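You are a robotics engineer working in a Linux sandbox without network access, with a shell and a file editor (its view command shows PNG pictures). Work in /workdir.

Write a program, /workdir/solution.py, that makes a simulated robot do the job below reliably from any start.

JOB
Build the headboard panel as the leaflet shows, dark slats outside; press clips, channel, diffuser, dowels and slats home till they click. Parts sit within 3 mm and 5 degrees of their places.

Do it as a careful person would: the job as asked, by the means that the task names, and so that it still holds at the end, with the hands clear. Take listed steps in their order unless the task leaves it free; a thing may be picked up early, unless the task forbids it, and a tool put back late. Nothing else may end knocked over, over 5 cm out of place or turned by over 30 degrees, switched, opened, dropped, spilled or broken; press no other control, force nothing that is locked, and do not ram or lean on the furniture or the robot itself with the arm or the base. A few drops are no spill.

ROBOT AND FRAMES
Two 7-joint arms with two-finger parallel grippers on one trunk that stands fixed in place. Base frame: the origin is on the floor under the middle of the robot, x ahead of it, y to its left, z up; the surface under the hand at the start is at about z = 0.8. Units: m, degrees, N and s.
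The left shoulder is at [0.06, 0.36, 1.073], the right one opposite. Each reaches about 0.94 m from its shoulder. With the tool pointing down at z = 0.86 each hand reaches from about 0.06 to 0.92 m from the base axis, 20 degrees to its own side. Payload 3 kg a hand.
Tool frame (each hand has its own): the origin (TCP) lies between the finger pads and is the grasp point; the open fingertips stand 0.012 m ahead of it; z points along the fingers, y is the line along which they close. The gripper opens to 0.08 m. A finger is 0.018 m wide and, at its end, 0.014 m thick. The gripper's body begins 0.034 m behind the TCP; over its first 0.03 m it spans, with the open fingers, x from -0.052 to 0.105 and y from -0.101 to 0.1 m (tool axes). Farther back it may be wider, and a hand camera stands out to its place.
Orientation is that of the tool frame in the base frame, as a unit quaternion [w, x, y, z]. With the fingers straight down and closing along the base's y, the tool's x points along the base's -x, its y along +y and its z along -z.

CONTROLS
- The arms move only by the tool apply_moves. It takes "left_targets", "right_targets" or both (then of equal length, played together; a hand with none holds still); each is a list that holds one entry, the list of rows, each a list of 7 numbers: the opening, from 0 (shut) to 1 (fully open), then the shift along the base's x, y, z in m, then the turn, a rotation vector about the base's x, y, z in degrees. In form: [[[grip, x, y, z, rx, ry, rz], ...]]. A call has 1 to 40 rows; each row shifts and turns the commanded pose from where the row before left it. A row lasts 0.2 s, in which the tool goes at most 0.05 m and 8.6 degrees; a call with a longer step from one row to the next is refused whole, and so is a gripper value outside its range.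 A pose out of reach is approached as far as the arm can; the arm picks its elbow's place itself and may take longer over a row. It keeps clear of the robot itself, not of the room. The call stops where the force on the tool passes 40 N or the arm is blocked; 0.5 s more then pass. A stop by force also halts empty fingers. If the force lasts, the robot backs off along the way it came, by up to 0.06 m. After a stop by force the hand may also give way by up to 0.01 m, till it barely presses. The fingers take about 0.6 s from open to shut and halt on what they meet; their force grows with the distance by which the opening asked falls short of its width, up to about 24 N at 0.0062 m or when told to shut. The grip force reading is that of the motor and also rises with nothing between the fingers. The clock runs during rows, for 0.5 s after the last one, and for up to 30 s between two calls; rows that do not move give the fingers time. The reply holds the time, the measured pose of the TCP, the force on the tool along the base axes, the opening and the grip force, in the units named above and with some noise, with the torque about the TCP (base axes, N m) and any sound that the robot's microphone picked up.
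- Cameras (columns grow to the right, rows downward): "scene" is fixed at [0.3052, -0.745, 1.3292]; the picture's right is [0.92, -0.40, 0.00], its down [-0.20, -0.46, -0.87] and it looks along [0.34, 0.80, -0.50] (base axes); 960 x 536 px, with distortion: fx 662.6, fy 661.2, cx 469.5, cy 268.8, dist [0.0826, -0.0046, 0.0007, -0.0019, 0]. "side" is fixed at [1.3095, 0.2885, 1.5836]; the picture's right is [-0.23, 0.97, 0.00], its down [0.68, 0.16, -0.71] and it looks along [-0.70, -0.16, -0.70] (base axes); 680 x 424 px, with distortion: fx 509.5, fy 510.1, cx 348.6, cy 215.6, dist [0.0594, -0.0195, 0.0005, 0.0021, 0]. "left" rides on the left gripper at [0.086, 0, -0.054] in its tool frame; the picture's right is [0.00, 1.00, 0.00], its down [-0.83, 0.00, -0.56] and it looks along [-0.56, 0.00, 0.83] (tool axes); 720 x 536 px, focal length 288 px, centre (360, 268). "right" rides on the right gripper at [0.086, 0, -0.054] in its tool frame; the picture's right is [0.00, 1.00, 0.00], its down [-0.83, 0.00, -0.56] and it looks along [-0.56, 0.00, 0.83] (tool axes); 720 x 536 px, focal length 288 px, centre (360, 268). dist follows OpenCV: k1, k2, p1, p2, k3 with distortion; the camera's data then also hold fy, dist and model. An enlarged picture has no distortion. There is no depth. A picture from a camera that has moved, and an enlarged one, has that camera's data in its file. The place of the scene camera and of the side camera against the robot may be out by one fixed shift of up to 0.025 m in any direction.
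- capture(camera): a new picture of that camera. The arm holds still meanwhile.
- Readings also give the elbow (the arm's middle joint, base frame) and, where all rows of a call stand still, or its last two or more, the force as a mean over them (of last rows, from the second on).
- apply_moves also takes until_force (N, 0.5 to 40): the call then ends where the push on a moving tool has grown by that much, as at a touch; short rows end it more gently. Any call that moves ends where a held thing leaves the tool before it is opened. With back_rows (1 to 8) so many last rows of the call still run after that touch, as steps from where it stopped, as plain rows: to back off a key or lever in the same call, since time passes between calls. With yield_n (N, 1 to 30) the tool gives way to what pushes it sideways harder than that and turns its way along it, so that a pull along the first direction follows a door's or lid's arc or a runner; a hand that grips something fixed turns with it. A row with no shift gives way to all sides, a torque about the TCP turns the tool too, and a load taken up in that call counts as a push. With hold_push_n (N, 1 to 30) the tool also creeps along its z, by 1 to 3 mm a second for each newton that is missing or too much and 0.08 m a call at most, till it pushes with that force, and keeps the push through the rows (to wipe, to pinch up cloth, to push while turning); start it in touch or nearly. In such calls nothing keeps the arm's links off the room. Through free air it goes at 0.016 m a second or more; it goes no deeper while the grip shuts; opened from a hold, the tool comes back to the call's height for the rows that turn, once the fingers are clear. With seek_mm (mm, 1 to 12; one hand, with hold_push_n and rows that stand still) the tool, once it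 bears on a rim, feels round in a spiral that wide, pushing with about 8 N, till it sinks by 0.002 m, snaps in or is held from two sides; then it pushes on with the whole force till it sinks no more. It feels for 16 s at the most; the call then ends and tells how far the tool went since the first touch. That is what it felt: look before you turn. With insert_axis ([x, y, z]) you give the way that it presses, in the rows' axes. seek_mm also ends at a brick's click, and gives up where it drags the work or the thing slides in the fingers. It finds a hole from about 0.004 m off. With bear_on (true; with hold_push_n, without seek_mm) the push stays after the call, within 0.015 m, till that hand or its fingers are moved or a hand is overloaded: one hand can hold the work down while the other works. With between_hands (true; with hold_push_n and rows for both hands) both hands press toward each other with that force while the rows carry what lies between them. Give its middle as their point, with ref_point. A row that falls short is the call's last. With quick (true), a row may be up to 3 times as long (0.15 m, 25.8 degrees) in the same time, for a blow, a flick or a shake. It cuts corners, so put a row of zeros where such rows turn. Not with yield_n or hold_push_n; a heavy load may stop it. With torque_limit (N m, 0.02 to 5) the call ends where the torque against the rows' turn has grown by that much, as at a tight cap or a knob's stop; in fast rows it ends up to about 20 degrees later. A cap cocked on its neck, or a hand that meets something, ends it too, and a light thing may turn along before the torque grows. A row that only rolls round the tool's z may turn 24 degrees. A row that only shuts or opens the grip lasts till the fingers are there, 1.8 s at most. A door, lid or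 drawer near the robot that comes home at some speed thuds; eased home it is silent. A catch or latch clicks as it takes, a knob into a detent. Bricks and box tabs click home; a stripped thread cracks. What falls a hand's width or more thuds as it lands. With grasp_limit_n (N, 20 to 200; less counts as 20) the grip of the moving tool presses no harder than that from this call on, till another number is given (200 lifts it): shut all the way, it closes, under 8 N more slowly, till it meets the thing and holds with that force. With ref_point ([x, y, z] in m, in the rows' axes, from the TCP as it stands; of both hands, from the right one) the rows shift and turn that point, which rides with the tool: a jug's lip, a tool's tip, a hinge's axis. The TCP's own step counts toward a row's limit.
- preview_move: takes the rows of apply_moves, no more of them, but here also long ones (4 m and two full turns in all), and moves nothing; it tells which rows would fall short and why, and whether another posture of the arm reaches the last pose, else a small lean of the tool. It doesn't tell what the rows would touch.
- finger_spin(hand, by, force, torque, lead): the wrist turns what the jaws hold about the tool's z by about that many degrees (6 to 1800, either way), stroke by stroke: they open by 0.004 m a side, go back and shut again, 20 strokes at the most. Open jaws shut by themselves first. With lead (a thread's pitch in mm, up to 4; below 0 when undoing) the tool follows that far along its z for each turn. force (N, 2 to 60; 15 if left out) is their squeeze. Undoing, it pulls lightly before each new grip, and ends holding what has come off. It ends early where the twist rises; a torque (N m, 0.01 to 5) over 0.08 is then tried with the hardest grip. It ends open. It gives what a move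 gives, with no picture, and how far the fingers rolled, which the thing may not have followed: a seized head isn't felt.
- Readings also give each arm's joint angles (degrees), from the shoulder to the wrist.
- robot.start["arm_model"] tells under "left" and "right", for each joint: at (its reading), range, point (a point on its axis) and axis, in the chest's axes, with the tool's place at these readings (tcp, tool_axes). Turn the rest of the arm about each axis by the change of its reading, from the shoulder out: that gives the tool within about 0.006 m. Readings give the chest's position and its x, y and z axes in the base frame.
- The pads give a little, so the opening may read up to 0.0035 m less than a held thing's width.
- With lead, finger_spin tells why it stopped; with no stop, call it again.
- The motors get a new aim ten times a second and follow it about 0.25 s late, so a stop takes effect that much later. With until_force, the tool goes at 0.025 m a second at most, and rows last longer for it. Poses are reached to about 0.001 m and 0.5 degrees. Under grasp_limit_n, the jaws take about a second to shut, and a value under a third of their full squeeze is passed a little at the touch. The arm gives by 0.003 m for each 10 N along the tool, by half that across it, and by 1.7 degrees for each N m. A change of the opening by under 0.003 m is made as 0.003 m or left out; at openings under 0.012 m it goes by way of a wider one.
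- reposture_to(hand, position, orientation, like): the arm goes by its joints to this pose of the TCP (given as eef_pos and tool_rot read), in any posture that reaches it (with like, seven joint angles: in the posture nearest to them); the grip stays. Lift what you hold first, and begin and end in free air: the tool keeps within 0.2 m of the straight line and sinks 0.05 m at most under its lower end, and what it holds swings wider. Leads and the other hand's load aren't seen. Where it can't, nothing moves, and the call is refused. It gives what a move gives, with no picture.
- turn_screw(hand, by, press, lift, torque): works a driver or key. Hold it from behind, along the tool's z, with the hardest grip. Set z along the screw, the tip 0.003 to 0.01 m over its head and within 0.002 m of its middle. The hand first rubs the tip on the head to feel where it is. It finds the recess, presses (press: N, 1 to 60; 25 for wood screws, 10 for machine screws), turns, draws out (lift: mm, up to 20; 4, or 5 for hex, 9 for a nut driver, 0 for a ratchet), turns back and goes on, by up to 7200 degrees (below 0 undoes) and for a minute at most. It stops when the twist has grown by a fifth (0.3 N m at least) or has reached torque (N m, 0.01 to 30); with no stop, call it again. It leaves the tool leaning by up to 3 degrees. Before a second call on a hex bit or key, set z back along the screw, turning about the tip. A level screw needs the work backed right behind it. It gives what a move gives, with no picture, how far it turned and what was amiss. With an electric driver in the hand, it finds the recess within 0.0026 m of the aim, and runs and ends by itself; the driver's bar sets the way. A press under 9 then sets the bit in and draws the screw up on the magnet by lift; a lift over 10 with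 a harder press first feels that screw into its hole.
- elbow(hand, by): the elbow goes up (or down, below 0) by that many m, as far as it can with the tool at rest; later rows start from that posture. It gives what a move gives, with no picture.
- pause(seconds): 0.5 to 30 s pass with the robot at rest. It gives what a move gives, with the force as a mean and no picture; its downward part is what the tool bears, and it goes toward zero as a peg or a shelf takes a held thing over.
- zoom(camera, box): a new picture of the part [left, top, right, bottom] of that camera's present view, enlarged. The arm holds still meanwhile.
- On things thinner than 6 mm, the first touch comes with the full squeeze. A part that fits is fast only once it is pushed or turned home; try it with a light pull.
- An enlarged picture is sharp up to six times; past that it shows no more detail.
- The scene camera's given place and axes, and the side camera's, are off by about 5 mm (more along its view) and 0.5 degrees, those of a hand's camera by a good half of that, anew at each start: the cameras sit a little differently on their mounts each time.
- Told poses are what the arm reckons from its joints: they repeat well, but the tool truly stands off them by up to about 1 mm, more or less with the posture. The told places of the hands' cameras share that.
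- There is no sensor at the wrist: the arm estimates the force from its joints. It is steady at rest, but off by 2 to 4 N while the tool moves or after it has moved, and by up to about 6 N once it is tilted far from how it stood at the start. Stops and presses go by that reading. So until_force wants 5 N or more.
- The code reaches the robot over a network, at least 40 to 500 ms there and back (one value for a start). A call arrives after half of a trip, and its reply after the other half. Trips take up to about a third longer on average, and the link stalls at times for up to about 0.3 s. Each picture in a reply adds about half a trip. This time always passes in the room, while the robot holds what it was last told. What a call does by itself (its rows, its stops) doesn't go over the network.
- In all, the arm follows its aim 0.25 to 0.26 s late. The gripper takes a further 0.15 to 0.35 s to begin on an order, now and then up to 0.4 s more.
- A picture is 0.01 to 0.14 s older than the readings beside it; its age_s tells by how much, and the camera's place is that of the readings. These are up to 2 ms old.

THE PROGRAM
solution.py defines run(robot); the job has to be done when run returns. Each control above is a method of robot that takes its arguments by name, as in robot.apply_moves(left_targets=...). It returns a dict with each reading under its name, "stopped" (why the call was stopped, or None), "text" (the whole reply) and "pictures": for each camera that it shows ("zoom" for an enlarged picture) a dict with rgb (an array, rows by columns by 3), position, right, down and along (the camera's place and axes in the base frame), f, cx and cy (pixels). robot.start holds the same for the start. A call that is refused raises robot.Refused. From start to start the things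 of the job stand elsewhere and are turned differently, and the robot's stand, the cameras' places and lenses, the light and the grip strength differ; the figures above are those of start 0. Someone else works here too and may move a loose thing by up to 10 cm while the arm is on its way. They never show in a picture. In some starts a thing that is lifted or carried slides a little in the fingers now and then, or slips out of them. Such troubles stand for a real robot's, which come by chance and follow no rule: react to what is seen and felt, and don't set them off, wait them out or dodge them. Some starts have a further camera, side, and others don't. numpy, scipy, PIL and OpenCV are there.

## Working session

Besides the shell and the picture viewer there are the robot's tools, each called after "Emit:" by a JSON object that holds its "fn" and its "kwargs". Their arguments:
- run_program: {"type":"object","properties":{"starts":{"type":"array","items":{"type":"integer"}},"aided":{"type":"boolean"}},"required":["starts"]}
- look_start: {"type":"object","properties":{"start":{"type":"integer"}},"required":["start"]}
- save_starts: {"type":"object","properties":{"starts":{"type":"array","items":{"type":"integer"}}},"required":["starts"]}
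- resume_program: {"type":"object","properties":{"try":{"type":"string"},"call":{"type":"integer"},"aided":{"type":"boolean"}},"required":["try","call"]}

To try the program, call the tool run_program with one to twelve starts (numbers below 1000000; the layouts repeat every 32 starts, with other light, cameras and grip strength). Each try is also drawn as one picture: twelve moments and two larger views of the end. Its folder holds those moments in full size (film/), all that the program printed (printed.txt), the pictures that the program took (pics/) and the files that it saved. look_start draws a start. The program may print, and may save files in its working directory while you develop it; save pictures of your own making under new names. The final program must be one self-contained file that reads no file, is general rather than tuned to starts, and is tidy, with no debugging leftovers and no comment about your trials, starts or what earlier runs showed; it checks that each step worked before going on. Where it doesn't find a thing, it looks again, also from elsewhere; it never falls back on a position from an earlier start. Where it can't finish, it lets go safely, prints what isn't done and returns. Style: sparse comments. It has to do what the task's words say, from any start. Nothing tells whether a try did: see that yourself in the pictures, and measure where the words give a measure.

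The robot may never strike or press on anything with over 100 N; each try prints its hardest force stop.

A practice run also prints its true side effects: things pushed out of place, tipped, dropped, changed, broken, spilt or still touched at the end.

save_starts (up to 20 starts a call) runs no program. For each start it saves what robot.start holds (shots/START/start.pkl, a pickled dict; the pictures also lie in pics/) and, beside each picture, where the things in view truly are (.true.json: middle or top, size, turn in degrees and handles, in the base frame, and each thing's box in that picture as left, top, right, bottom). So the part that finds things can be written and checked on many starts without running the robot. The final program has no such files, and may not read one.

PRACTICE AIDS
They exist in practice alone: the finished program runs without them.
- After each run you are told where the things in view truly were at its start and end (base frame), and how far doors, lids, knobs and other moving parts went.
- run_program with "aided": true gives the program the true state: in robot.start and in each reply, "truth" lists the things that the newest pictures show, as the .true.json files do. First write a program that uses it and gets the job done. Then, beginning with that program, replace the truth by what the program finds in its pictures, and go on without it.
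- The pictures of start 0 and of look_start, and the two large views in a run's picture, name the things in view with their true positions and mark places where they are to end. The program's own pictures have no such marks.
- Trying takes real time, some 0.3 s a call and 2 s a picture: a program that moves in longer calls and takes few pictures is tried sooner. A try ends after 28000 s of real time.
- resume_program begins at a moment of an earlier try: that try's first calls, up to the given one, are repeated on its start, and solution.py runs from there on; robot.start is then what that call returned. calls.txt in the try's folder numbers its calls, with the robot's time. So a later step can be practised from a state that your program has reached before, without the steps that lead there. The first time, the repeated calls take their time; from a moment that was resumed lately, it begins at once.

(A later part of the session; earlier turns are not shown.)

```bash
cd /workdir && cat src/e_find.py src/g_plan.py
```

```text
MAT, TABLE = -18 * MM, -27 * MM
AREA = vec(-0.2, -0.66), vec(0.28, 0.70)


def mat_tone(views, board):
    """Colour of the mat, which serves as the camera's grey card."""
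    grid = level_grid((-0.14, -0.42), (0.13, 0.42), 5 * MM, MAT).reshape(-1, 3)
    points = board @ grid[abs(grid[:, 1]) > 0.15]
    found = np.concatenate([tones(sample(v.smooth(0.7), v.project(points[in_sight(v, points)])[0])) for v in views])
    return np.median(found[found[:, 1] < np.percentile(found[:, 1], 40)], 0)


def plan_view(views, grid, layers):
    """Mean over the pictures of what layers(view, pixels) gives on a level grid; steep views count most."""
    total, weights = np.zeros(grid.shape, np.float32), np.full(grid.shape[:2], 1e-3, np.float32)
    coarse = grid[::8, ::8]
    for view in views:
        seen = in_sight(view, coarse.reshape(-1, 3)).reshape(coarse.shape[:2])
        seen = ndi.binary_erosion(seen, border_value=1) * unit(view.camera.p - coarse)[..., 2] ** 6
        weight = np.kron(np.float32(seen), np.ones((8, 8), np.float32))[:len(grid), :grid.shape[1]]
        for box in ndi.find_objects(np.uint8(weight > 0)):
            total[box] += np.dstack(layers(view, view.project(grid[box])[0])) * weight[box][..., None]
            weights[box] += weight[box]
    return total / weights[..., None]


def outlines(maps, length, width, angles):
    """Places (row, column, angle) where a rectangle's edges and colour show, the best first."""
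    rows, columns = np.nonzero(cv2.blur(maps[..., 2], (int(width),) * 2) > 0.25)
    if not len(rows):
        return []
    spots, found = np.c_[columns, rows].astype(float), []
    half_length, half_width = int(round(length / 2)), int(round(width / 2))
    for angle in angles:
        c, s = np.cos(np.radians(angle)), np.sin(np.radians(angle))
        axes = np.array([[s, c], [c, -s]])
        low, high = (spots @ axes.T).min(0) - width, (spots @ axes.T).max(0) + width
        a, b, colour = cv2.split(cv2.warpAffine(maps, np.c_[axes, -low], tuple(np.int32(high - low))))
        lengthwise = a * np.float32(c * c - s * s) - b * np.float32(2 * c * s)
        sides = cv2.blur(lengthwise, (2 * half_length + 1, 1))
        ends = cv2.blur(-lengthwise, (1, 2 * half_width - 1))
        left, right = np.roll(sides, half_width, 0), np.roll(sides, -half_width, 0)
        score = np.minimum(left, right) + 0.3 * (left + right + np.roll(ends, half_length, 1) + np.roll(ends, -half_length, 1))
        score = (score + 0.5) * cv2.blur(colour, (2 * half_length - 1, 2 * half_width - 1))
        for v, u in np.argwhere((score == cv2.dilate(score, np.ones((2 * half_width + 1,) * 2))) & (score > 0.4)):
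            found.append((score[v, u], *((vec(u, v) + low) @ axes)[::-1], angle))
    return sorted(found, reverse=True)


def colour_share(shape, pose, views, others=()):
    top = 0 if shape.rod else shape.size[2] / 2
    points = pose @ np.array([[x * shape.size[0], y * shape.size[1], top]
                              for x in np.linspace(-.42, .42, 12) for y in (-.25, .25)])
    found = np.concatenate([view.likeness(shape, view.project(points[in_sight(view, points, others)])[0]) for view in views])
    return found.sum() / (len(found) + 1)


def proposals(shape, views, board, base, others):
    """Poses where the part may lie on this level, the likeliest first."""
    step, turn_step = (1.25 * MM, 15) if shape.rod else (2 * MM, 3)
    grid = board @ level_grid(*AREA, step, base + shape.size[2] * (0.6 if shape.rod else 1))
    maps = plan_view(views, grid, lambda v, uv: [*edge_field(sample(v.smooth(1), uv), 0.15), v.likeness(shape, uv)])
    for thing in others:
        maps[..., 2][thing.covers(grid)] = 0
    poses = []
    for score, row, column, angle in outlines(maps, *shape.size[:2] / step, range(0, 180, turn_step)):
        pose = board @ Pose([*(AREA[0] + step * vec(row, column)), base + shape.size[2] / 2], rz(angle))
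        if all(np.linalg.norm((pose.p - p.p) @ p.R / shape.size) > 0.4 or abs(wrap(pose.yaw - p.yaw, 180)) > 3 * turn_step
               for p in poses):
            poses.append(pose)
        if len(poses) > 30:
            break
    return poses


def clip_proposals(views, board, base, others):
    """Small grey things with edges in all directions."""
    def layers(view, uv):
        a, b = edge_field(view.smooth(1), 0.15)
        return cv2.split(sample(np.dstack([a, b, np.hypot(a, b)]), uv) * view.likeness(CLIP, uv)[..., None].astype(np.float32))

    grid = board @ level_grid(AREA[0], (0.17, AREA[1][1]), 1.5 * MM, base + 8 * MM)
    maps = plan_view(views, grid, layers)
    for thing in others:
        maps[thing.covers(grid, 2 * MM)] = 0
    a, b, strength = cv2.split(cv2.GaussianBlur(maps, (0, 0), 5))
    score = strength - np.hypot(a, b)
    peaks = (score == ndi.maximum_filter(score, 15)) & (score > 0.25)
    return [Pose(p, board.R) for p in grid[peaks][np.argsort(-score[peaks])]]


def near(things, pose, distance):
    return [t for t in things if t.covers(pose.p, distance)]


def best_views(shape, pose, views, others, count=4):
    points = pose @ (shape.corners * [0.9, 0.5, 0] + UP * shape.size[2] * 0.3)
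    worth = [in_sight(v, points, others).mean() * unit(v.camera.p - pose.p)[2] ** 2 for v in views]
    return [views[k] for k in np.argsort(worth)[::-1][:count] if worth[k] > 0.25 * max(worth)]


def scan(shape, poses, shifts, views, blur, others=(), count=1):
    """The best of all poses and shifts; at most one for each pose."""
    scores = np.array([support(shape, pose, views, blur, shifts, others) for pose in poses])
    return [poses[k].moved(shifts[scores[k].argmax()]) for k in np.argsort(-scores.max(1))[:count]]


def merit(shape, pose, views, others, blur=MM):
    return support(shape, pose, views, blur, others=others)[0] * min(colour_share(shape, pose, views, others) / 0.65, 1)


def clip_poses(p):
    """A clip at this place in all the ways in which it may rest."""
    rests = [rz(yaw) @ R for R, span in ((rx(0), 180), (rx(180), 180), (ry(90), 360), (rx(90), 360)) for yaw in range(0, span, 15)]
    return [Pose(p, R) for R in rests + [ry(tilt) @ R for tilt in (-55, -38, -20, 30) for R in rests[:12]]]


def refine(shape, pose, views, others):
    """The pose fitted to the survey's pictures, and how well they bear it out."""
    others = near(others, pose, shape.size[0] / 2 + 0.03)
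    views = best_views(shape, pose, views, others)
    if len(views) < 2:
        return pose, 0.0
    if shape is CLIP:
        tries = scan(CLIP, clip_poses(pose.p), MM * lattice(steps(12, 2), steps(12, 2), (-9, -4.5, 0)), views, 1.2 * MM, count=6)
    else:
        tries = [Pose(pose.p, rz(angle) @ pose.R) for angle in steps(1, 1) * (5 if shape.rod else 1.2)]
        tries = scan(shape, tries, MM * lattice(steps(6, 2), steps(3, 1.5), steps(6, 2)) @ pose.R.T, views, 1.5 * MM, others)
    slack = {DOWEL: (5, 5, 5, 0.01, 15, 10), CLIP: (3, 3, 3, 8, 8, 8)}.get(shape, (5, 5, 5, 4, 4, 3))
    tries = [fit_pose(shape, p, views, (3, 1.5, 1), slack, others)[0] for p in tries]
    return max(((p, merit(shape, p, views, others)) for p in tries), key=lambda pair: pair[1])


def refine_close(shape, pose, views, others):
    """The pose fitted to close pictures, and how well they bear it out."""
    slack = {DOWEL: (5, 5, 5, 0.01, 15, 10), CLIP: (3, 3, 3, 8, 8, 8)}.get(shape, (5, 5, 5, 8, 4, 3))
    rolls = (0,) if shape.rod else steps(8, 8)
    tries = [pose @ Pose([0, 0, 0], rx(roll) @ rz(yaw)) for roll in rolls for yaw in steps(1, 1) * (1 if shape.size[0] > 0.1 else 8)]
    tries = [pose] + scan(shape, tries, MM * lattice(steps(8, 1.3), steps(6, 1.3), steps(6, 1.3)) @ pose.R.T, views, MM, others, 2)
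    best = None
    for _ in range(1 + (shape is CLIP)):
        fits = [fit_pose(shape, p, views, (2.5, 1.2, 0.6), slack, others)[0] for p in tries]
        best = max([(p, merit(shape, p, views, others, 0.4 * MM)) for p in fits] + ([best] if best else []), key=lambda pair: pair[1])
        if shape is not CLIP or best[1] > 0.75:
            break
        tries = scan(CLIP, clip_poses(pose.p), MM * lattice(steps(9, 1.5), steps(9, 1.5), steps(4, 2)), views, 1.2 * MM, count=8)
    return best


def refine_held(shape, held, view):
    """The part's pose between the pads, where it may have slid or pivoted, and how well the picture bears it out."""
    long = shape.size[0] > 0.1
    shifts = MM * lattice(steps(45 if long else 9, 1), (0,), steps(8, 1)) @ view.tool.R.T
    pivots = [view.tool @ Pose([0, 0, 0], ry(angle)) @ held for angle in (steps(12, 1.5) if long else steps(24, 6))]
    slack = (3, 0.5, 3, 0.01, 4, 0.5) if shape.rod else (3, 0.5, 2, 0.7, 3, 0.5)
    tries = [view.tool @ held] + scan(shape, pivots, shifts, [view], 0.7 * MM, count=2)
    fits = [fit_pose(shape, p, [view], (1.5, 0.8, 0.5), slack)[0] for p in tries]
    merits = [merit(shape, p, [view], (), 0.35 * MM) for p in fits]
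    best = np.argmax(merits + vec(0.03, 0, 0))
    return view.tool.inv() @ fits[best], merits[best]


def refine_placed(shape, home, view, others):
    """The pose of a part that should be in its home, and how well the picture bears it out."""
    shifts = MM * lattice(steps(6 if shape is BAR else 1, 1), (0,), np.arange(0, 10))
    slack = (4, 0.5, 0.5, 0.01, 2, 2) if shape.rod else (2 if shape.size[0] > 0.1 else 0.5, 0.5, 4, 1, 2, 0.5)
    tries = [home] + scan(shape, [home], shifts, [view], 0.5 * MM, others)
    fits = [fit_pose(shape, p, [view], (1.5, 0.8), slack, others)[0] for p in tries]
    merits = [merit(shape, p, [view], others, 0.4 * MM) for p in fits]
    best = np.argmax(merits + vec(0.03, 0))
    return fits[best], merits[best]


def find_loose(views, board, fixed, wanted):
    """The loose things in the survey's pictures; wanted tells how many of each shape there should be."""
    things = []
    for shape in (RACK, RAIL, PALE, DARK, BAR, DIFFUSER, DOWEL, CHANNEL, CLIP):
        found = []
        for base in (MAT, TABLE, 0.0, 0.02):
            if sum(worth > 0.72 for _, worth in found) >= wanted[shape]:
                break
            floor = board.p[2] + (min(base, MAT) if shape.rod else base) + 3 * MM
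            above = [t for t in fixed + things if t.top > floor and t.shape.name not in ("mat", "board" if base >= 0 else "")]
            guesses = (clip_proposals(views, board, base, above) if shape is CLIP
                       else proposals(shape, views, board, base, above))[:wanted[shape] + 4]
            if shape is DOWEL and base == MAT:
                guesses += [t.pose @ Pose([x, 0, 10 * MM], ry(90)) for t in things if t.shape is RACK for x in RACK.holes[:, 0]]
            for guess in guesses:
                if sum(worth > 0.78 for _, worth in found) < wanted[shape]:
                    found = distinct(shape, found + [refine(shape, guess, views, fixed + things)], fixed + things)
        things += [Thing(shape, pose, worth) for pose, worth in found[:wanted[shape]]]
    return things


def distinct(shape, found, others):
    """The good finds, without those that share their room with a better one."""
    kept = []
    for pose, worth in sorted(found, key=lambda pair: -pair[1]):
        core = pose @ (np.linspace(-0.4, 0.4, 9)[:, None] * vec(shape.size[0], 0, 0))
        rivals = others + [Thing(shape, p) for p, _ in kept]
        if worth > 0.62 and all(np.mean(t.distance(core) < 2 * MM) < 0.35 for t in rivals):
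            kept.append((pose, worth))
    return kept


def fixtures():
    """The board with its pins and studs, the jig's corners and the mat."""
    boxes = [("board", 0, 0, -9, 240, 250, 18), ("mat", -5, 0, -22.5, 290, 850, 9)]
    for x, y in lattice((-1, 1), (-1, 1)):
        boxes += [("jig", 111 * x, 131 * y, -15, 40, 10, 6), ("jig", 126 * x, 111 * y, -15, 10, 30, 6),
                  ("pin", 108 * x, 78 * y, 8, 6, 6, 16)]
    boxes += [("stud", x, 0, 2, 6, 6, 4) for x in (-55, 55)]
    return [Thing(Shape(name, box[3:]), Pose(MM * vec(*box[:3]))) for name, *box in boxes]


# In mm: depths of grip, the grip's place along the part, the heights over its home at which it is still
# free and at which it has surely entered, and the places along it where it is pressed.
Fitting = namedtuple("Fitting", "bites offset free entered presses")
FITTINGS = {RAIL: Fitting((15, 11, 7), 0, 16, 12, (0,)),
            CLIP: Fitting((12, 9), 0, 5, 2.5, (0,)),
            CHANNEL: Fitting((11, 8, 5.5), 15, 18, 8, (-35, 35)),
            BAR: Fitting((5,), 15, 16, 10, ()),
            DIFFUSER: Fitting((8, 5.5), 15, 6, 2, (0, -50, 50)),
            DOWEL: Fitting((12,), 0, 10, 6.5, (0,)),
            PALE: Fitting((11, 8, 5.5), 0, 22, 16, (0, -40, 40)),
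            DARK: Fitting((11, 8, 5.5), 0, 22, 16, (0, -40, 40))}
STEPS = [(RAIL, [Pose(MM * vec(x, 0, 11), rz(90)) for x in (108, -108)]),
         (CLIP, [Pose(MM * vec(x, 0, 8)) for x in (55, -55)]),
         (CHANNEL, [Pose(11.5 * MM * UP)]),
         (BAR, [Pose(10 * MM * UP)]),
         (DIFFUSER, [Pose(22.5 * MM * UP)]),
         (DOWEL, [Pose(ring + 5 * MM * UP, ry(90)) for ring in RINGS]),
         (PALE, [Pose(MM * vec(0, y, 9)) for y in (-52, 52)]),
         (DARK, [Pose(MM * vec(0, y, 9)) for y in (-104, 104)])]
FIXTURES = fixtures()
KEEP_OUT = [Thing(Shape("table", (1200, 2400, 100)), Pose(MM * vec(400, 0, -77))),
            Thing(Shape("tools", (300, 700, 70)), Pose(MM * vec(330, -500, 8))),
            Thing(Shape("leaflet", (100, 540, 300)), Pose(MM * vec(305, 110, 78), ry(30)))]
SAFE = 58 * MM
FINGER = MM * np.array([(x, y, z) for x in np.linspace(-9, 9, 7) for y, z in (
    *((y, 12.4) for y in np.linspace(0, 14.2, 6)), *lattice((0, 7, 14.2), (8.5, 4.5, 0.5)),
    (9, -5.6), (18, -5.6), (23, -9.6), (28, -13.6), (36, -21))])
GRIPPER_BODY = MM * np.r_[lattice((-52, 0, 40), (-101, -50, 0, 50, 101), (-34,)), lattice((80, 105), (-25, 25), (-44,))]
DOWEL_ALONG = Pose((TIP + 3 * MM) * UP, ry(-90))

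# Width: what the pads hold; span: what they have to pass; ready: the part can be fitted from this grip.
Grip = namedtuple("Grip", "tool width span liking ready opening margin", defaults=(0.0, 0.0))


def room(points, obstacles):
    """Least distance from the obstacles for each set of points."""
    middle = points.reshape(-1, 3).mean(0)
    radius = np.linalg.norm(points - middle, axis=-1).max() + 0.01
    gaps = [t.distance(points).min(-1) for t in obstacles if t.distance(middle) < radius]
    return np.min(gaps + [np.full(points.shape[:-2], 0.01)], 0)


def fingers(opening):
    return np.stack([(FINGER + [0, opening / 2, 0]) * [1, side, 1] for side in (-1, 1)])


def leeway(points, obstacles):
    """Room beside the points; the surface under them may be nearer."""
    below, beside = room(points, obstacles), room(points + 4 * MM * UP, obstacles)
    return np.where(below > 0.6 * MM, np.minimum(beside, below + 2.5 * MM), -1.0)


def frame(x, y):
    y = unit(y - x * (x @ y))
    return np.c_[x, y, np.cross(x, y)]


def level_frame(axis):
    """A frame with x along the axis and y level."""
    return frame(axis, np.cross(UP, axis) + [0, 1e-6, 0])


def stands(thing):
    return thing.shape.rod and abs(thing.pose.R[2, 0]) > 0.85


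def tilt_of(tool):
    return np.degrees(np.arcsin(tool.R[2, 0]))


def levelling_tilt(shape, held):
    """The tool's tilt at which the held part is level, or a dowel upright."""
    x, _, z = held.R[:, 0] if shape.rod else -held.R[:, 2]
    angle = np.degrees(np.arctan2(-x, z))
    if not shape.rod:
        return angle
    if abs(held.R[1, 0]) > 0.7:
        return 0.0
    return wrap(angle, 180) if abs(wrap(angle, 180)) < 30 else wrap(angle - 90, 180)


def bar_grips(thing):
    shape, fitting, pose = thing.shape, FITTINGS[thing.shape], thing.pose
    if pose.R[2, 2] < 0.8:
        return
    for R, dislike in ((pose.R, 0), (level_frame(pose.R[:, 0]), 1))[:1 + (abs(pose.R[2, 1]) > 0.1)]:
        span = abs(R[:, 1] @ pose.R) @ shape.size
        for flip, (k, bite), shift in product((0, 180), enumerate(fitting.bites), (0, 15, -15, 30, -30, 45, -45, 60, -60)):
            offset = fitting.offset + shift
            local = Pose(vec(-offset * MM, 0, shape.size[2] / 2 + TIP - bite * MM), DOWN)
            if abs(offset) <= 60:
                yield Grip(Pose(pose.p, R @ rz(flip)) @ local, shape.size[1], span, -dislike - k - abs(shift) / 20,
                           abs(offset) <= (60 if shape is RAIL else 30))


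def clip_grips(thing):
    pose = thing.pose
    axis = 1 if abs(pose.R[2, 1]) < 0.7 else 0
    for sign, level, tilt, depth in product((1, -1), (True, False), (None, 0, -15, 15), (4, 1.5, -1)):
        y = sign * unit(pose.R[:, axis] * [1, 1, 0 if level else 1])
        z = -pose.R[:, 2] if tilt is None else turn(tilt * y) @ -UP
        R = np.roll(frame(y, z), 1, 1)
        tool = Pose(pose.p - R[:, 2] * (TIP - depth * MM), R)
        if R[2, 2] > -0.8 or tilt_of(tool) < -20 or abs(y[2]) > 0.35:
            continue
        lean = levelling_tilt(CLIP, tool.inv() @ pose)
        ready = axis == 1 and abs(lean) < 5 and depth > 0
        left = abs(lean - np.clip(lean, -20, 33))
        yield Grip(tool, CLIP.size[axis], abs(y @ pose.R) @ CLIP.size, depth / 2 - 2 - left / 8 - abs(lean) / 20, ready)


def dowel_grips(thing):
    p, axis = thing.pose.p, thing.pose.R[:, 0]
    if stands(thing):
        for roll in range(0, 360, 30):
            R = level_frame(-axis * np.sign(axis[2])) @ rx(roll)
            yield Grip(Pose(p, R) @ DOWEL_ALONG.inv(), 10 * MM, 10 * MM, 3, True)
        return
    for sign, share in product((1, -1), (1, 0.5, 0)[:1 if abs(axis[2]) < 0.05 else 3]):
        base = Pose(p, level_frame(sign * unit(axis * [1, 1, share])))
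        aligned = (1 - share) * abs(axis[2]) < 0.06
        for offset, depth, swivel in product((12, 14, 10, 17, 5, 0), (3.5, 2), (0, 15, -15, 30, -30)):
            tool = base @ Pose(vec(-offset * MM, 0, TIP - depth * MM - (1 - share) * sign * axis[2] * offset * MM), rz(swivel) @ DOWN)
            span = 10 * MM / np.cos(np.radians(swivel)) + 18 * MM * abs(np.tan(np.radians(swivel)))
            yield Grip(tool, 10 * MM, span, depth - 3.5 - abs(offset - 12) / 5 - abs(swivel) / 10,
                       aligned and 10 <= offset <= 14 and abs(swivel) <= 15)
        for offset, depth in product((0, 3, -3, 6, -6), (3.5, 1, -1.5)):
            tool = base @ Pose([0, 0, 0], rz(90)) @ Pose(vec(offset * MM, 0, TIP - depth * MM), DOWN)
            if aligned:
                yield Grip(tool, 30 * MM, 30 * MM, depth / 2 - 2 - abs(offset) / 4, False)


def free_grips(thing, obstacles):
    """The ways to take the thing that leave the fingers room, each with its opening."""
    maker = {DOWEL: dowel_grips, CLIP: clip_grips}.get(thing.shape, bar_grips)
    grips = [g for g in maker(thing) if -22 < tilt_of(g.tool) < 35]
    if not grips:
        return []
    gaps = MM * vec(5, 3.5, 2.2, 1.3)
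    points = np.array([[g.tool @ fingers(g.span + 2 * gap) for gap in gaps] for g in grips])
    margins = np.minimum(leeway(points, obstacles), gaps[:, None])
    body = room(np.array([g.tool @ GRIPPER_BODY for g in grips]), obstacles)
    free = []
    for grip, margin, clear in zip(grips, margins, body):
        near_gap, far_gap = gaps[margin.argmax(0)]
        least = margin.max(0).min()
        if least > MM and clear > 4 * MM:
            free.append(grip._replace(tool=grip.tool @ Pose([0, (far_gap - near_gap) / 2, 0]), margin=least,
                                      opening=grip.span + near_gap + far_gap, liking=grip.liking + 2 * min(least / MM, 3.5)))
    return free


def squared(shape, held):
    """The part's pose in the hand once the pads have centred it and turned it square."""
    if shape.rod:
        axis = held.R[:, 0]
        if abs(axis[1]) > 0.8:
            return Pose(held.p * [1, 0, 1], rz(90))
        sign = np.sign(axis[2] if abs(axis[2]) > 0.7 else axis[0])
        return Pose(held.p * [1, 0, 1], frame(unit(sign * axis * [1, 0, 1]), vec(0, 1, 0)))
    axis = held.R[:, abs(held.R[1]).argmax()]
    swing = np.cross(axis * np.sign(axis[1]), [0, 1, 0])
    R = turn(unit(swing) * np.degrees(np.arcsin(np.linalg.norm(swing)))) @ held.R
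    return Pose(held.p * [1, 0, 1], R)


def ways_home(hand, shape, held, homes, obstacles):
    """The homes that the hand can bring the held part to, each with the part's and the tool's pose there."""
    turns = [rx(a) for a in range(0, 360, 45)] if shape.rod else [rz(0), rz(180)]
    ways = []
    for home, R in product(homes, turns):
        part = home @ Pose([0, 0, 0], R)
        tool = hand.board @ part @ held.inv()
        if hand.reaches(tool, 0.706) and -20 < tilt_of(tool) < 30:
            lifted = tool.moved(UP * (9 * MM if shape is BAR else 0))
            if room(lifted @ fingers(shape.size[1] + 5 * MM), obstacles).min() > 0.5 * MM:
                facing = abs(wrap(hand.yaw_for(tool) + (90 * hand.side if shape is RAIL else 0)))
                ways.append((facing / 90 + 100 * max(hand.stretch(tool) - 0.69, 0), home, part))
    return [way[1:] for way in sorted(ways, key=lambda way: way[0])]
```

```bash
cd /workdir && cat src/h_job.py
```

```text
class Job:
    def __init__(self, robot):
        self.robot = robot
        self.hands = [Hand(robot, "right"), Hand(robot, "left")]
        self.loose, self.placed, self.letdowns = [], [], []
        self.wanted = {RACK: 1, **{shape: len(homes) for shape, homes in STEPS}}
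        self.board = Pose([0.6, 0, 0.827])

    def partner(self, hand):
        return self.hands[hand is self.hands[0]]

    def built(self, board):
        return [Thing(t.shape, board @ t.pose) for t in FIXTURES + self.placed]

    def obstacles(self, hand, without=None):
        return (self.built(hand.board) + [Thing(t.shape, hand.board @ t.pose) for t in KEEP_OUT]
                + [t for t in self.loose if t is not without])

    def over(self, hand, pose, height=0.0):
        """The tool's pose drawn back along the fingers to a level where it can move about."""
        rise = max(self.board.p[2] + SAFE + height - pose.p[2], 0)
        return pose.moved(pose.R[:, 2] * rise / pose.R[2, 2])

    def park(self, hand):
        rest = downward([0.45, self.board.p[1] + hand.side * 0.48, 1.06])
        if hand.pose.R[2, 2] > -0.75:
            hand.repose(downward(hand.aim.p + [0, hand.side * 0.08, 0.02]))
        if not hand.is_at(rest, 5):
            hand.go(self.over(hand, hand.aim), rest)
        if max(abs(hand.joints[2]), abs(hand.joints[4])) > 30:
            hand.repose(rest)

    def prepare(self):
        for hand in self.hands:
            self.park(hand)
        for hand in self.hands:
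            for attempt in range(3):
                try:
                    calibrate(hand)
                    break
                except Trouble:
                    if attempt == 2:
                        raise
            self.board = hand.board
            self.park(hand)
        self.survey()

    def survey(self, wide=False):
        """Looks over the whole bench with both hands and lists what lies loose."""
        stations = ((-.085, .02), (.06, .02), (.06, .22), (-.085, .22), (-.085, .42), (.06, .42))
        if wide:
            stations = ((-.12, .1), (.0, .1), (.12, .1), (.12, .32), (.0, .32), (-.12, .32), (-.12, .54), (.0, .54), (.12, .54))
        views = []
        for hand in self.hands:
            self.park(self.partner(hand))
            hand.set_opening(0.08)
            own = []
            for x, y in stations:
                hand.go(self.over(hand, hand.aim), hand.within_reach(downward(hand.board @ vec(x, hand.side * y, 0.2))))
                own.append(hand.look())
            hand.neutral = mat_tone(own, hand.board)
            for view in own:
                view.neutral = hand.neutral
            views += own
            self.park(hand)
        self.loose = find_loose(views, self.board, self.built(self.board), self.wanted)
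        log("survey", [(t.shape.name, *np.round(self.board.inv() @ t.pose.p / MM).astype(int).tolist(), round(float(t.worth), 2)) for t in self.loose])  # DEV

    def reachable_homes(self, hand, thing, held, homes):
        """Homes that the part can go to straight from this grip, by way of the other hand for a lying dowel."""
        if thing.shape.rod and abs(held.R[2, 0]) < 0.7:
            hand, held = self.partner(hand), DOWEL_ALONG
        return [home for home, _ in ways_home(hand, thing.shape, held, homes, self.built(hand.board))]

    def options(self, hand, thing, homes):
        """The best grips on a thing: one for fitting it at once, one for moving it."""
        best = {}
        for grip in sorted(free_grips(thing, self.obstacles(hand, thing)), key=lambda g: -g.liking):
            if not hand.reaches(grip.tool, 0.712):
                continue
            score = grip.liking - 60 * max(hand.stretch(grip.tool) - 0.68, 0) - abs(wrap(hand.yaw_for(grip.tool))) / 200
            score -= 3 * sum(h is hand and np.linalg.norm(t.p - grip.tool.p) < 0.015 and t.R[:, 0] @ grip.tool.R[:, 0] > 0.9
                             for h, t in self.letdowns)
            score -= 3 * max(-hand.side * (grip.tool.p[1] - self.board.p[1]) / 0.3, 0) ** 2
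            if score > best.get(False, (-99,))[0]:
                best[False] = (score, grip)
            if grip.ready and score > best.get(True, (-99,))[0]:
                if self.reachable_homes(hand, thing, squared(thing.shape, grip.tool.inv() @ thing.pose), homes):
                    best[True] = (score, grip)
        return [(score + 5 * direct, hand, thing, grip, direct) for direct, (score, grip) in best.items()]

    def choose(self, things, homes, hands=None):
        """The best of all ways to go on, or None."""
        plans = [plan for thing in things for hand in hands or self.hands for plan in self.options(hand, thing, homes)]
        scarce = [hand for hand in self.hands if things and things[0].shape.rod and len(homes) > len(
            {id(home) for home, _ in ways_home(hand, DOWEL, DOWEL_ALONG, homes, [])})]
        bonus = lambda hand, thing, direct: 4 * (direct and hand in scarce and hand.side < 0) + 10 * (thing.worth > 0.7)
        return max(plans, key=lambda plan: plan[0] + bonus(plan[1], plan[2], plan[4]), default=None)

    def inspect(self, hand, thing, grip):
        """Takes two close pictures and fits the thing and its neighbours to them."""
        shape = thing.shape
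        upright = self.over(hand, downward(grip.tool.p, hand.yaw_for(grip.tool)))
        aside = upright.R[:, 1] * np.sign(upright.R[:, 1] @ (hand.shoulder - upright.p))
        first = upright.moved(0.045 * aside - 0.03 * upright.R[:, 0] + UP * (0.09 if shape.size[0] > 0.1 else 0.035))
        self.park(self.partner(hand))
        if hand.width < 0.05:
            hand.set_opening(0.07)
        views = []
        for station in (first, upright):
            hand.go(self.over(hand, hand.aim), hand.within_reach(station))
            views.append(hand.look(thing.pose @ shape.corners, 0.022))
        others = near([t for t in self.built(hand.board) + self.loose if t is not thing], thing.pose, shape.size[0] / 2 + 0.03)
        before = thing.pose  # DEV
        thing.pose, thing.worth = refine_close(shape, thing.pose, views, others)
        log("inspect", hand.name, shape.name, show(self.board.inv() @ thing.pose), "moved %.1f worth %.2f" % (np.linalg.norm(before.p - thing.pose.p) / MM, thing.worth))  # DEV
        if thing.worth < 0.55:
            self.letdowns.append((hand, grip.tool))
            raise Trouble("the %s is not where it was" % shape.name)
        for other in self.loose:
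            if other is not thing and other.distance(grip.tool.p) < 0.035:
                slack = (1.5, 1.5, 1.5, 0.01, 4, 4) if other.shape.rod else (1, 1.5, 1.5, 3, 0.5, 0.5)
                other.pose = fit_pose(other.shape, other.pose, views, (2, 1), slack, [thing])[0]

    def pick(self, hand, thing, grip):
        """Grips and lifts the thing; returns its pose in the hand."""
        tool, shape = grip.tool, thing.shape
        self.letdowns.append((hand, tool))
        hand.grip = grip.opening / 0.08
        hand.go(self.over(hand, tool))
        if grip.margin < 3 * MM:
            entry = tool.moved(-tool.R[:, 2] * (0.02 if shape.size[0] > 0.1 else 0.014))
            if hand.feel(entry):
                hand.settle(entry, 0.35)
        if hand.stopped or not hand.feel(tool) and not hand.is_at(tool, 2):
            raise Trouble("something is in the way of the fingers at the " + shape.name)
        hand.settle(tool, 0.7)
        hand.set_opening(0)
        log("picked", hand.name, shape.name, "width %.1f of %.1f" % (hand.width / MM, grip.width / MM), "off", (hand.pose.p - tool.p) / MM)  # DEV
        if not -4 * MM < hand.width - grip.width < 2.5 * MM:
            hand.set_opening(grip.opening)
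            raise Trouble("the grip on the %s is not right" % shape.name)
        held = squared(shape, hand.pose.inv() @ thing.pose)
        self.loose.remove(thing)
        hand.load = Thing(shape, held)
        if not hand.feel(hand.aim.moved((-tool.R[:, 2] if stands(thing) else UP) * 0.016), 4 * MM, 12):
            hand.set_opening(grip.opening)
            raise Trouble("the %s does not come along" % shape.name)
        self.carry(hand, Pose(self.over(hand, hand.aim).p * UP + hand.aim.p * [1, 1, 0], hand.aim.R), step=0.025)
        self.letdowns.pop()

    def carry(self, hand, *goals, step=0.04):
        hand.go(*goals, step=step)
        if not hand.holds:
            raise Trouble("the %s has slipped out" % hand.load.shape.name)

    def check_load(self, hand, view=None):
        """Measures how the part sits in the fingers."""
        load = hand.load
        view = view or hand.look(hand.pose @ load.pose @ load.shape.corners, 0.012)
        before = load.pose  # DEV
        load.pose, load.worth = refine_held(load.shape, load.pose, view)
        log("held", hand.name, load.shape.name, before.p / MM, "->", load.pose.p / MM, "turn", rotvec(load.pose.R @ before.R.T), "worth %.2f" % load.worth)  # DEV
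        if load.worth < 0.5:
            raise Trouble("the %s is not seen well in the hand" % load.shape.name)

    def resting_place(self, hand, homes):
        """A tool pose that sets the load on a free, flat spot from where it can be fitted."""
        shape, held = hand.load.shape, hand.load.pose
        tilt = np.clip(levelling_tilt(shape, held), -20, 33)
        obstacles = self.obstacles(hand)
        hull = lattice(*(np.linspace(-s / 2, s / 2, int(s / 0.005) + 2) for s in shape.size))
        spots = []
        for x, y, yaw in lattice(steps(0.12, 0.015), steps(0.42, 0.015), (0, 90, -90, 180)):
            R = hand.board.R @ downward(UP, yaw, tilt).R
            extent = abs(hand.board.R.T @ R @ held.R) @ shape.size / 2
            edge = vec(abs(x), abs(y)) + extent[:2]
            on_board = (edge < vec(0.118, 0.126) - (0.015 if shape.size[0] < 0.1 else -0.002)).all()
            if on_board and homes or (edge < (0.135, 0.41)).all() and abs(y) - extent[1] > 0.15:
                part = Pose(hand.board @ vec(x, y, extent[2] + (0 if on_board else MAT)), R @ held.R)
                tool = part @ held.inv()
                if hand.reaches(tool):
                    spots.append((np.linalg.norm(tool.p - hand.pose.p) + abs(yaw) / 3000, part, tool))
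        fallback = None
        for _, part, tool in sorted(spots, key=lambda spot: spot[0]):
            lying = Thing(shape, part if shape is not CLIP else Pose(part.p, rz(tool.yaw)))
            takers = [h for h in self.hands if h.stretch(Pose(lying.pose.p + 0.01 * UP, DOWN)) < 0.685
                      and (not homes or self.reachable_homes(h, lying, nominal_hold(lying), homes))]
            if fallback and not takers or np.linalg.norm((hand.board @ RINGS - part.p)[:, :2], axis=1).min() < 0.02:
                continue
            points = np.r_[part @ hull + 3 * MM * UP, (tool @ fingers(hand.width + 0.012)).reshape(-1, 3)]
            if leeway(points, obstacles) > 3 * MM and room(tool @ GRIPPER_BODY, obstacles) > 3 * MM:
                fallback = fallback or (tool, lying)
                if any(plan[4] for h in takers for plan in self.options(h, lying, homes)) or not homes:
                    return tool, lying
        if fallback is None:
            raise Trouble("there is no room to put the %s down" % shape.name)
        return fallback

    def set_down(self, hand, homes):
        tool, thing = self.resting_place(hand, homes)
        log("set down", hand.name, thing.shape.name, show(self.board.inv() @ thing.pose), "tilt %.0f" % tilt_of(tool))  # DEV
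        self.carry(hand, self.over(hand, hand.aim), tool.moved(UP * (self.over(hand, tool).p[2] - tool.p[2])))
        hand.feel(tool.moved(UP * 6 * MM), 4 * MM)
        hand.feel(tool.moved(-UP * 1.5 * MM), 1.5 * MM, 5)
        self.let_go(hand, 0.012)
        self.loose.append(thing)

    def let_go(self, hand, extra):
        hand.set_opening(hand.width + extra)
        hand.load = None
        hand.go(self.over(hand, hand.aim), step=0.02)

    def hand_over(self, giver):
        """Passes a dowel that lies across one hand's fingers on, so that it points along the other's."""
        taker, side = self.partner(giver), giver.side
        meeting = vec(self.board.p[0], self.board.p[1] / 2, self.board.p[2] + 0.085)
        offer = downward(meeting, -90 * side, -45)
        offer = offer.moved(-offer.R @ giver.load.pose.p)
        approach = offer.moved(vec(0, side * 0.03, 0.04))
        self.carry(giver, downward(approach.p))
        giver.repose(approach, leaning=True)
        self.carry(giver, offer)
        self.check_load(giver)
        if not can_pass(giver.load.pose):
            giver.repose(downward(approach.p))
            return False
        dowel = taker.board @ giver.board.inv() @ giver.pose @ giver.load.pose
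        R = downward(meeting, 90 * side, -45).R
        back = Pose(dowel.p - R[:, 2] * 0.095, R)
        taker.grip = 0.3
        taker.go(downward(back.p - [0, side * 0.05, 0]))
        taker.repose(back, leaning=True)
        taker.go(Pose(dowel.p - R[:, 2] * 0.038, R), step=0.02)
        view = taker.look(dowel @ DOWEL.corners, 0.015)
        seen, quality = fit_pose(DOWEL, dowel, [view], (2, 1, 0.5), (1, 1, 1, 0.01, 1, 1), [Thing(FINGERTIPS, giver.pose @ Pose(UP * MM))])
        log("offer", (seen.p - dowel.p) @ R / MM, "q %.2f" % quality)  # DEV
        if quality < 0.5:
            raise Trouble("the dowel is not seen in the other hand")
        goal = Pose(seen.p - R[:, 2] * (TIP + max(3 * MM, 13.5 * MM + giver.load.pose.p[0])), R)
        if not taker.feel(goal) and not taker.is_at(goal, 2):
            raise Trouble("the hands are in each other's way")
        taker.settle(goal, 0.4)
        taker.set_opening(0)
        if not taker.holds:
            raise Trouble("the dowel was not taken over")
        taker.load, giver.load = Thing(DOWEL, squared(DOWEL, taker.pose.inv() @ seen)), None
        giver.set_opening(0.024)
        giver.go(giver.aim.moved(-giver.aim.R[:, 2] * 0.06), step=0.03)
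        self.park(giver)
        self.carry(taker, taker.aim.moved(UP * 0.03))
        taker.repose(downward(taker.aim.p))
        return True

    def track_board(self, hand, view):
        """Follows the board, which has some play in its jig."""
        others = self.built(hand.board)[len(FIXTURES):]
        if hand.load:
            others.append(Thing(hand.load.shape, view.tool @ hand.load.pose))
        guess = scan(RING_EDGES, [hand.board], MM * lattice(steps(3, 0.75), steps(3, 0.75), (0,)), [view], 0.4 * MM, others)[0]
        board, quality = fit_pose(RING_EDGES, guess, [view], (0.9, 0.6), (2, 2, 0.7, 0.1, 0.1, 0.5), others)
        log("board", hand.name, (board.p - hand.board.p) / MM, "yaw %.2f q %.2f" % (board.yaw, quality))  # DEV
        if quality > 0.5:
            hand.board = Pose(board.p, rz(board.yaw))
        return quality > 0.5

    def beside(self, hand, tool, height):
        """A pose near this one from which the camera sees past the fingers and their load."""
        aside = tool.R[:, 1] * np.sign(tool.R[:, 1] @ (self.board.p - tool.p + 0.05 * (hand.shoulder - tool.p)))
        return hand.within_reach(tool.moved(0.04 * aside + UP * (self.board.p[2] + SAFE + height - tool.p[2])))

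    def install(self, hand, homes):
        """Puts the load into one of the homes and returns that home, or None if it has to be gripped anew."""
        load, fitting = hand.load, FITTINGS[hand.load.shape]
        home = None
        for attempt in range(4):
            ways = self.ways(hand, [home] if home else homes)
            if not ways:
                return None
            home, part = ways[0]
            self.carry(hand, self.over(hand, hand.aim), self.beside(hand, hand.board @ part @ load.pose.inv(), 0.005 * attempt))
            view = hand.look()
            self.check_load(hand, view if load.shape.size[0] > 0.1 else None)
            if not self.track_board(hand, view) and attempt < 2 or not self.ways(hand, [home]):
                continue
            goal = hand.board @ part @ load.pose.inv()
            if self.insert(hand, goal, fitting):
                return home
            if not hand.feel(Pose(hand.aim.p * [1, 1, 0] + UP * (goal.p[2] + (fitting.free + 6) * MM), hand.aim.R), force=9):
                self.let_go(hand, 0.006)
                return home
        return None

    def ways(self, hand, homes):
        load = hand.load
        ways = ways_home(hand, load.shape, load.pose, homes, self.built(hand.board))
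        shared = [home for home, _ in ways_home(self.partner(hand), load.shape, load.pose, homes, [])]
        return sorted(ways, key=lambda way: way[0] in shared) if load.shape.rod else ways

    def insert(self, hand, goal, fitting):
        """Lowers the load into place, presses it home and lets go; tells whether it went in."""
        shape = hand.load.shape
        height = lambda: (hand.pose.p[2] - goal.p[2]) / MM
        inward = unit((hand.shoulder - goal.p) * [1, 1, 0]) * MM
        hover = goal.moved(UP * (fitting.free + 3) * MM + 0.2 * inward)
        self.carry(hand, Pose(hover.p * [1, 1, 0] + UP * hand.aim.p[2], hover.R))
        if hand.feel(hover):
            hand.settle(hover)
        rel = lambda tag: log("  ", tag, (hand.pose.p - goal.p) / MM, "F", hand.force, "w %.1f" % (hand.width / MM), "snaps", hand.snaps, (hand.stopped or "")[:60])  # DEV
        rel("hover")  # DEV
        snaps = hand.snaps
        hand.feel(hand.aim.moved(-UP * (height() + 1.5) * MM), 2 * MM, 6)
        rel("touch")  # DEV
        if hand.holds and fitting.entered < height() < fitting.free + 3:
            tip = hand.pose.R @ hand.load.pose.p
            hand.push(7, TWIST if shape.rod else CIRCLE, ref_point=tip.tolist())
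            rel("dither")  # DEV
        if hand.holds and fitting.entered < height() < fitting.free + 3:
            hand.push(10, seek_mm=3)
            rel("seek")  # DEV
        if not hand.holds:
            raise Trouble("the %s has slipped out" % shape.name)
        if height() > fitting.entered:
            return False
        last = 0
        for force in () if shape is BAR else (8,) if shape is RAIL else (14, 20, 26):
            if hand.snaps > snaps or height() < -2:
                break
            hand.push(force, np.r_[np.tile([*(inward * 0.06 * (force - last) / 3), 0, 0, 0], (3, 1)), np.zeros((4, 6))])
            last = force
            rel("push %d" % force)  # DEV
        self.clicked = hand.snaps > snaps
        self.let_go(hand, 0.006)
        return True

    def offset(self, hand, shape, home):
        """Looks at a part in its home; returns how far it is off (mm, in the board's axes), or None."""
        place = hand.board @ home.p
        yaw = hand.yaw if abs(wrap(hand.yaw - home.yaw, 180)) < 20 or shape.size[0] < 0.1 else home.yaw
        hand.grip = max(hand.grip, 0.6)
        hand.go(self.over(hand, hand.aim), self.beside(hand, downward(place, yaw), 0.02))
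        view = hand.look()
        self.placed.append(Thing(shape, home))
        self.track_board(hand, view)
        self.placed.pop()
        pose, worth = refine_placed(shape, hand.board @ home, view, self.built(hand.board))
        found = hand.board.inv() @ pose
        gaps = np.array([found @ end - home @ end for end in (vec(shape.size[0] / 2, 0, 0) * s for s in (-1, 1))]) / MM
        log("placed", shape.name, "gaps", gaps.ravel(), "worth %.2f" % worth, "clicked", self.clicked)  # DEV
        return abs(gaps).max(0) if worth > 0.45 else None

    def press(self, hand, shape, home, forces):
        """Presses on the part's top with shut fingertips."""
        top = (home @ shape.corners)[:, 2].max()
        hand.set_opening(0)
        for x in FITTINGS[shape].presses:
            point = home @ vec(x * MM, 0, 0) * [1, 1, 0] + UP * (top + TIP)
            yaws = (0, 180) if shape is not RAIL else (-90 * hand.side, 90 * hand.side)
            tools = [tool for tool in (hand.board @ downward(point, yaw) for yaw in yaws) if hand.reaches(tool, 0.712)]
            if not tools:
                continue
            hand.go(self.over(hand, hand.aim), self.over(hand, tools[0]))
            hand.feel(tools[0].moved(-UP * 2 * MM), force=6)
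            for force in forces:
                clicked = hand.push(force)
                log("   top", x, force, (hand.pose.p - tools[0].p) / MM, hand.force, clicked)  # DEV
                self.clicked |= clicked
                if clicked:
                    break
            hand.go(self.over(hand, hand.aim), step=0.02)

    def secure(self, hand, shape, home):
        """Makes sure that the part is home, pressing it again if need be."""
        for attempt in range(3):
            gaps = self.offset(hand, shape, home)
            if gaps is None or gaps[:2].max() > 2.8:
                break
            if gaps[2] < 2 and (self.clicked or shape in (RAIL, BAR) or attempt == 2):
                self.placed.append(Thing(shape, home))
                self.wanted[shape] -= 1
                return
            self.press(hand, shape, home, (10,) if shape is RAIL else (20, 30))
        raise Trouble("the %s does not sit in its place" % shape.name)

    def advance(self, shape, homes):
        """Fits one part, or at least brings one to a better place."""
        things = [t for t in self.loose if t.shape is shape]
        for thing, home in product(things, homes):
            if is_over(self.board.inv() @ thing.pose, home, shape):
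                hand = min(self.hands, key=lambda h: h.stretch(downward(thing.pose.p)))
                self.park(self.partner(hand))
                self.loose.remove(thing)
                self.clicked = False
                self.secure(hand, shape, home)
                return homes.remove(home)
        plan = self.choose(things, homes)
        if plan is None:
            raise Trouble("no %s is found that can be gripped" % shape.name)
        _, hand, thing, grip, _ = plan
        self.inspect(hand, thing, grip)
        plan = self.choose([thing], homes, [hand])
        if plan is None:
            return
        _, _, _, grip, direct = plan
        log("plan", hand.name, shape.name, "direct" if direct else "move", "score %.1f margin %.1f opening %.1f" % (plan[0], grip.margin / MM, grip.opening / MM), show(self.board.inv() @ grip.tool @ Pose([0, 0, 0], DOWN)))  # DEV
        self.pick(hand, thing, grip)
        if direct and shape.rod and not stands(thing):
            direct = self.hand_over(hand)
            hand = self.partner(hand) if direct else hand
        home = self.install(hand, homes) if direct else None
        if home is None:
            return self.set_down(hand, homes)
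        self.secure(hand, shape, home)
        homes.remove(home)

    def recover(self, homes):
        """Empties both hands and draws them back."""
        for hand in sorted(self.hands, key=lambda h: h.holds):
            for _ in range(3):
                try:
                    hand.wait()
                    hand.aim = hand.pose
                    if hand.pose.R[2, 2] > -0.75:
                        hand.go(hand.aim.moved(-hand.aim.R[:, 2] * 0.05), step=0.02)
                        hand.repose(downward(hand.aim.p + [0, hand.side * 0.05, 0]))
                    if hand.holds and hand.load:
                        self.set_down(hand, homes)
                    hand.load = None
                    hand.go(self.over(hand, hand.aim), step=0.015)
                    self.park(hand)
                    break
                except (Trouble, self.robot.Refused) as trouble:
                    log("recover:", trouble)  # DEV
                    continue

    def complete(self, shape, homes):
        setbacks = 0
        for _ in range(8 + 5 * len(homes)):
            try:
                self.advance(shape, homes)
            except (Trouble, self.robot.Refused) as trouble:
                log("TROUBLE", trouble)  # DEV
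                setbacks += 1
                self.recover(homes)
                if setbacks > 6 + len(homes):
                    raise Trouble(str(trouble))
                self.survey(wide=setbacks > 1 and not any(t.shape is shape for t in self.loose))
            if not homes:
                return
        raise Trouble("the %s cannot be brought home" % shape.name)


def nominal_hold(thing):
    if stands(thing):
        return DOWEL_ALONG
    if thing.shape.rod:
        return Pose(vec(-12 * MM, 0, TIP - 3.5 * MM))
    fitting = FITTINGS[thing.shape]
    return Pose(vec(-fitting.offset * MM, 0, thing.shape.size[2] / 2 + TIP - fitting.bites[0] * MM), DOWN)


def can_pass(held):
    return -17 * MM < held.p[0] < -8.5 * MM and 3 * MM < held.p[2] < 12 * MM and abs(held.R[2, 0]) < 0.12


def is_over(pose, home, shape):
    """Whether the part has entered this home."""
    gap = (pose.p - home.p) / MM
    return (np.linalg.norm(gap[:2]) < 2.5 and gap[2] < FITTINGS[shape].entered and abs(pose.R[:, 0] @ home.R[:, 0]) > 0.995
            and (shape.rod or pose.R[2, 2] > 0.9))


FINGERTIPS = Shape("fingertips", (18, 38, 23))
TWIST = np.outer((8, 8, -8, -8, -8, -8, 8, 8, 0), (0, 0, 0, 0, 0, 1))
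CIRCLE = np.pad(np.diff(np.r_[[[0, 0, 0]], circle(8)[0], [[1, 0, 0], [0, 0, 0]]], axis=0) * 0.9 * MM, ((0, 0), (0, 3)))


def run(robot):
    robot = Spy(robot)  # DEV
    job = Job(robot)
    try:
        if not restore(job):  # DEV
          job.prepare()  # DEV2
        for shape, homes in STEPS:
            homes = [h for h in homes if not any(np.allclose(t.pose.p, h.p) for t in job.placed)]  # DEV
            if homes:  # DEV
              job.complete(shape, list(homes))  # DEV2
        for hand in job.hands:
            job.park(hand)
        print("The panel is assembled.")
    except (Trouble, robot.Refused) as trouble:
        job.recover([])
        missing = ", ".join("%d x %s" % (job.wanted[shape], shape.name) for shape, _ in STEPS if job.wanted[shape])
        print("Stopped, because %s. Not fitted: %s." % (trouble, missing))
```

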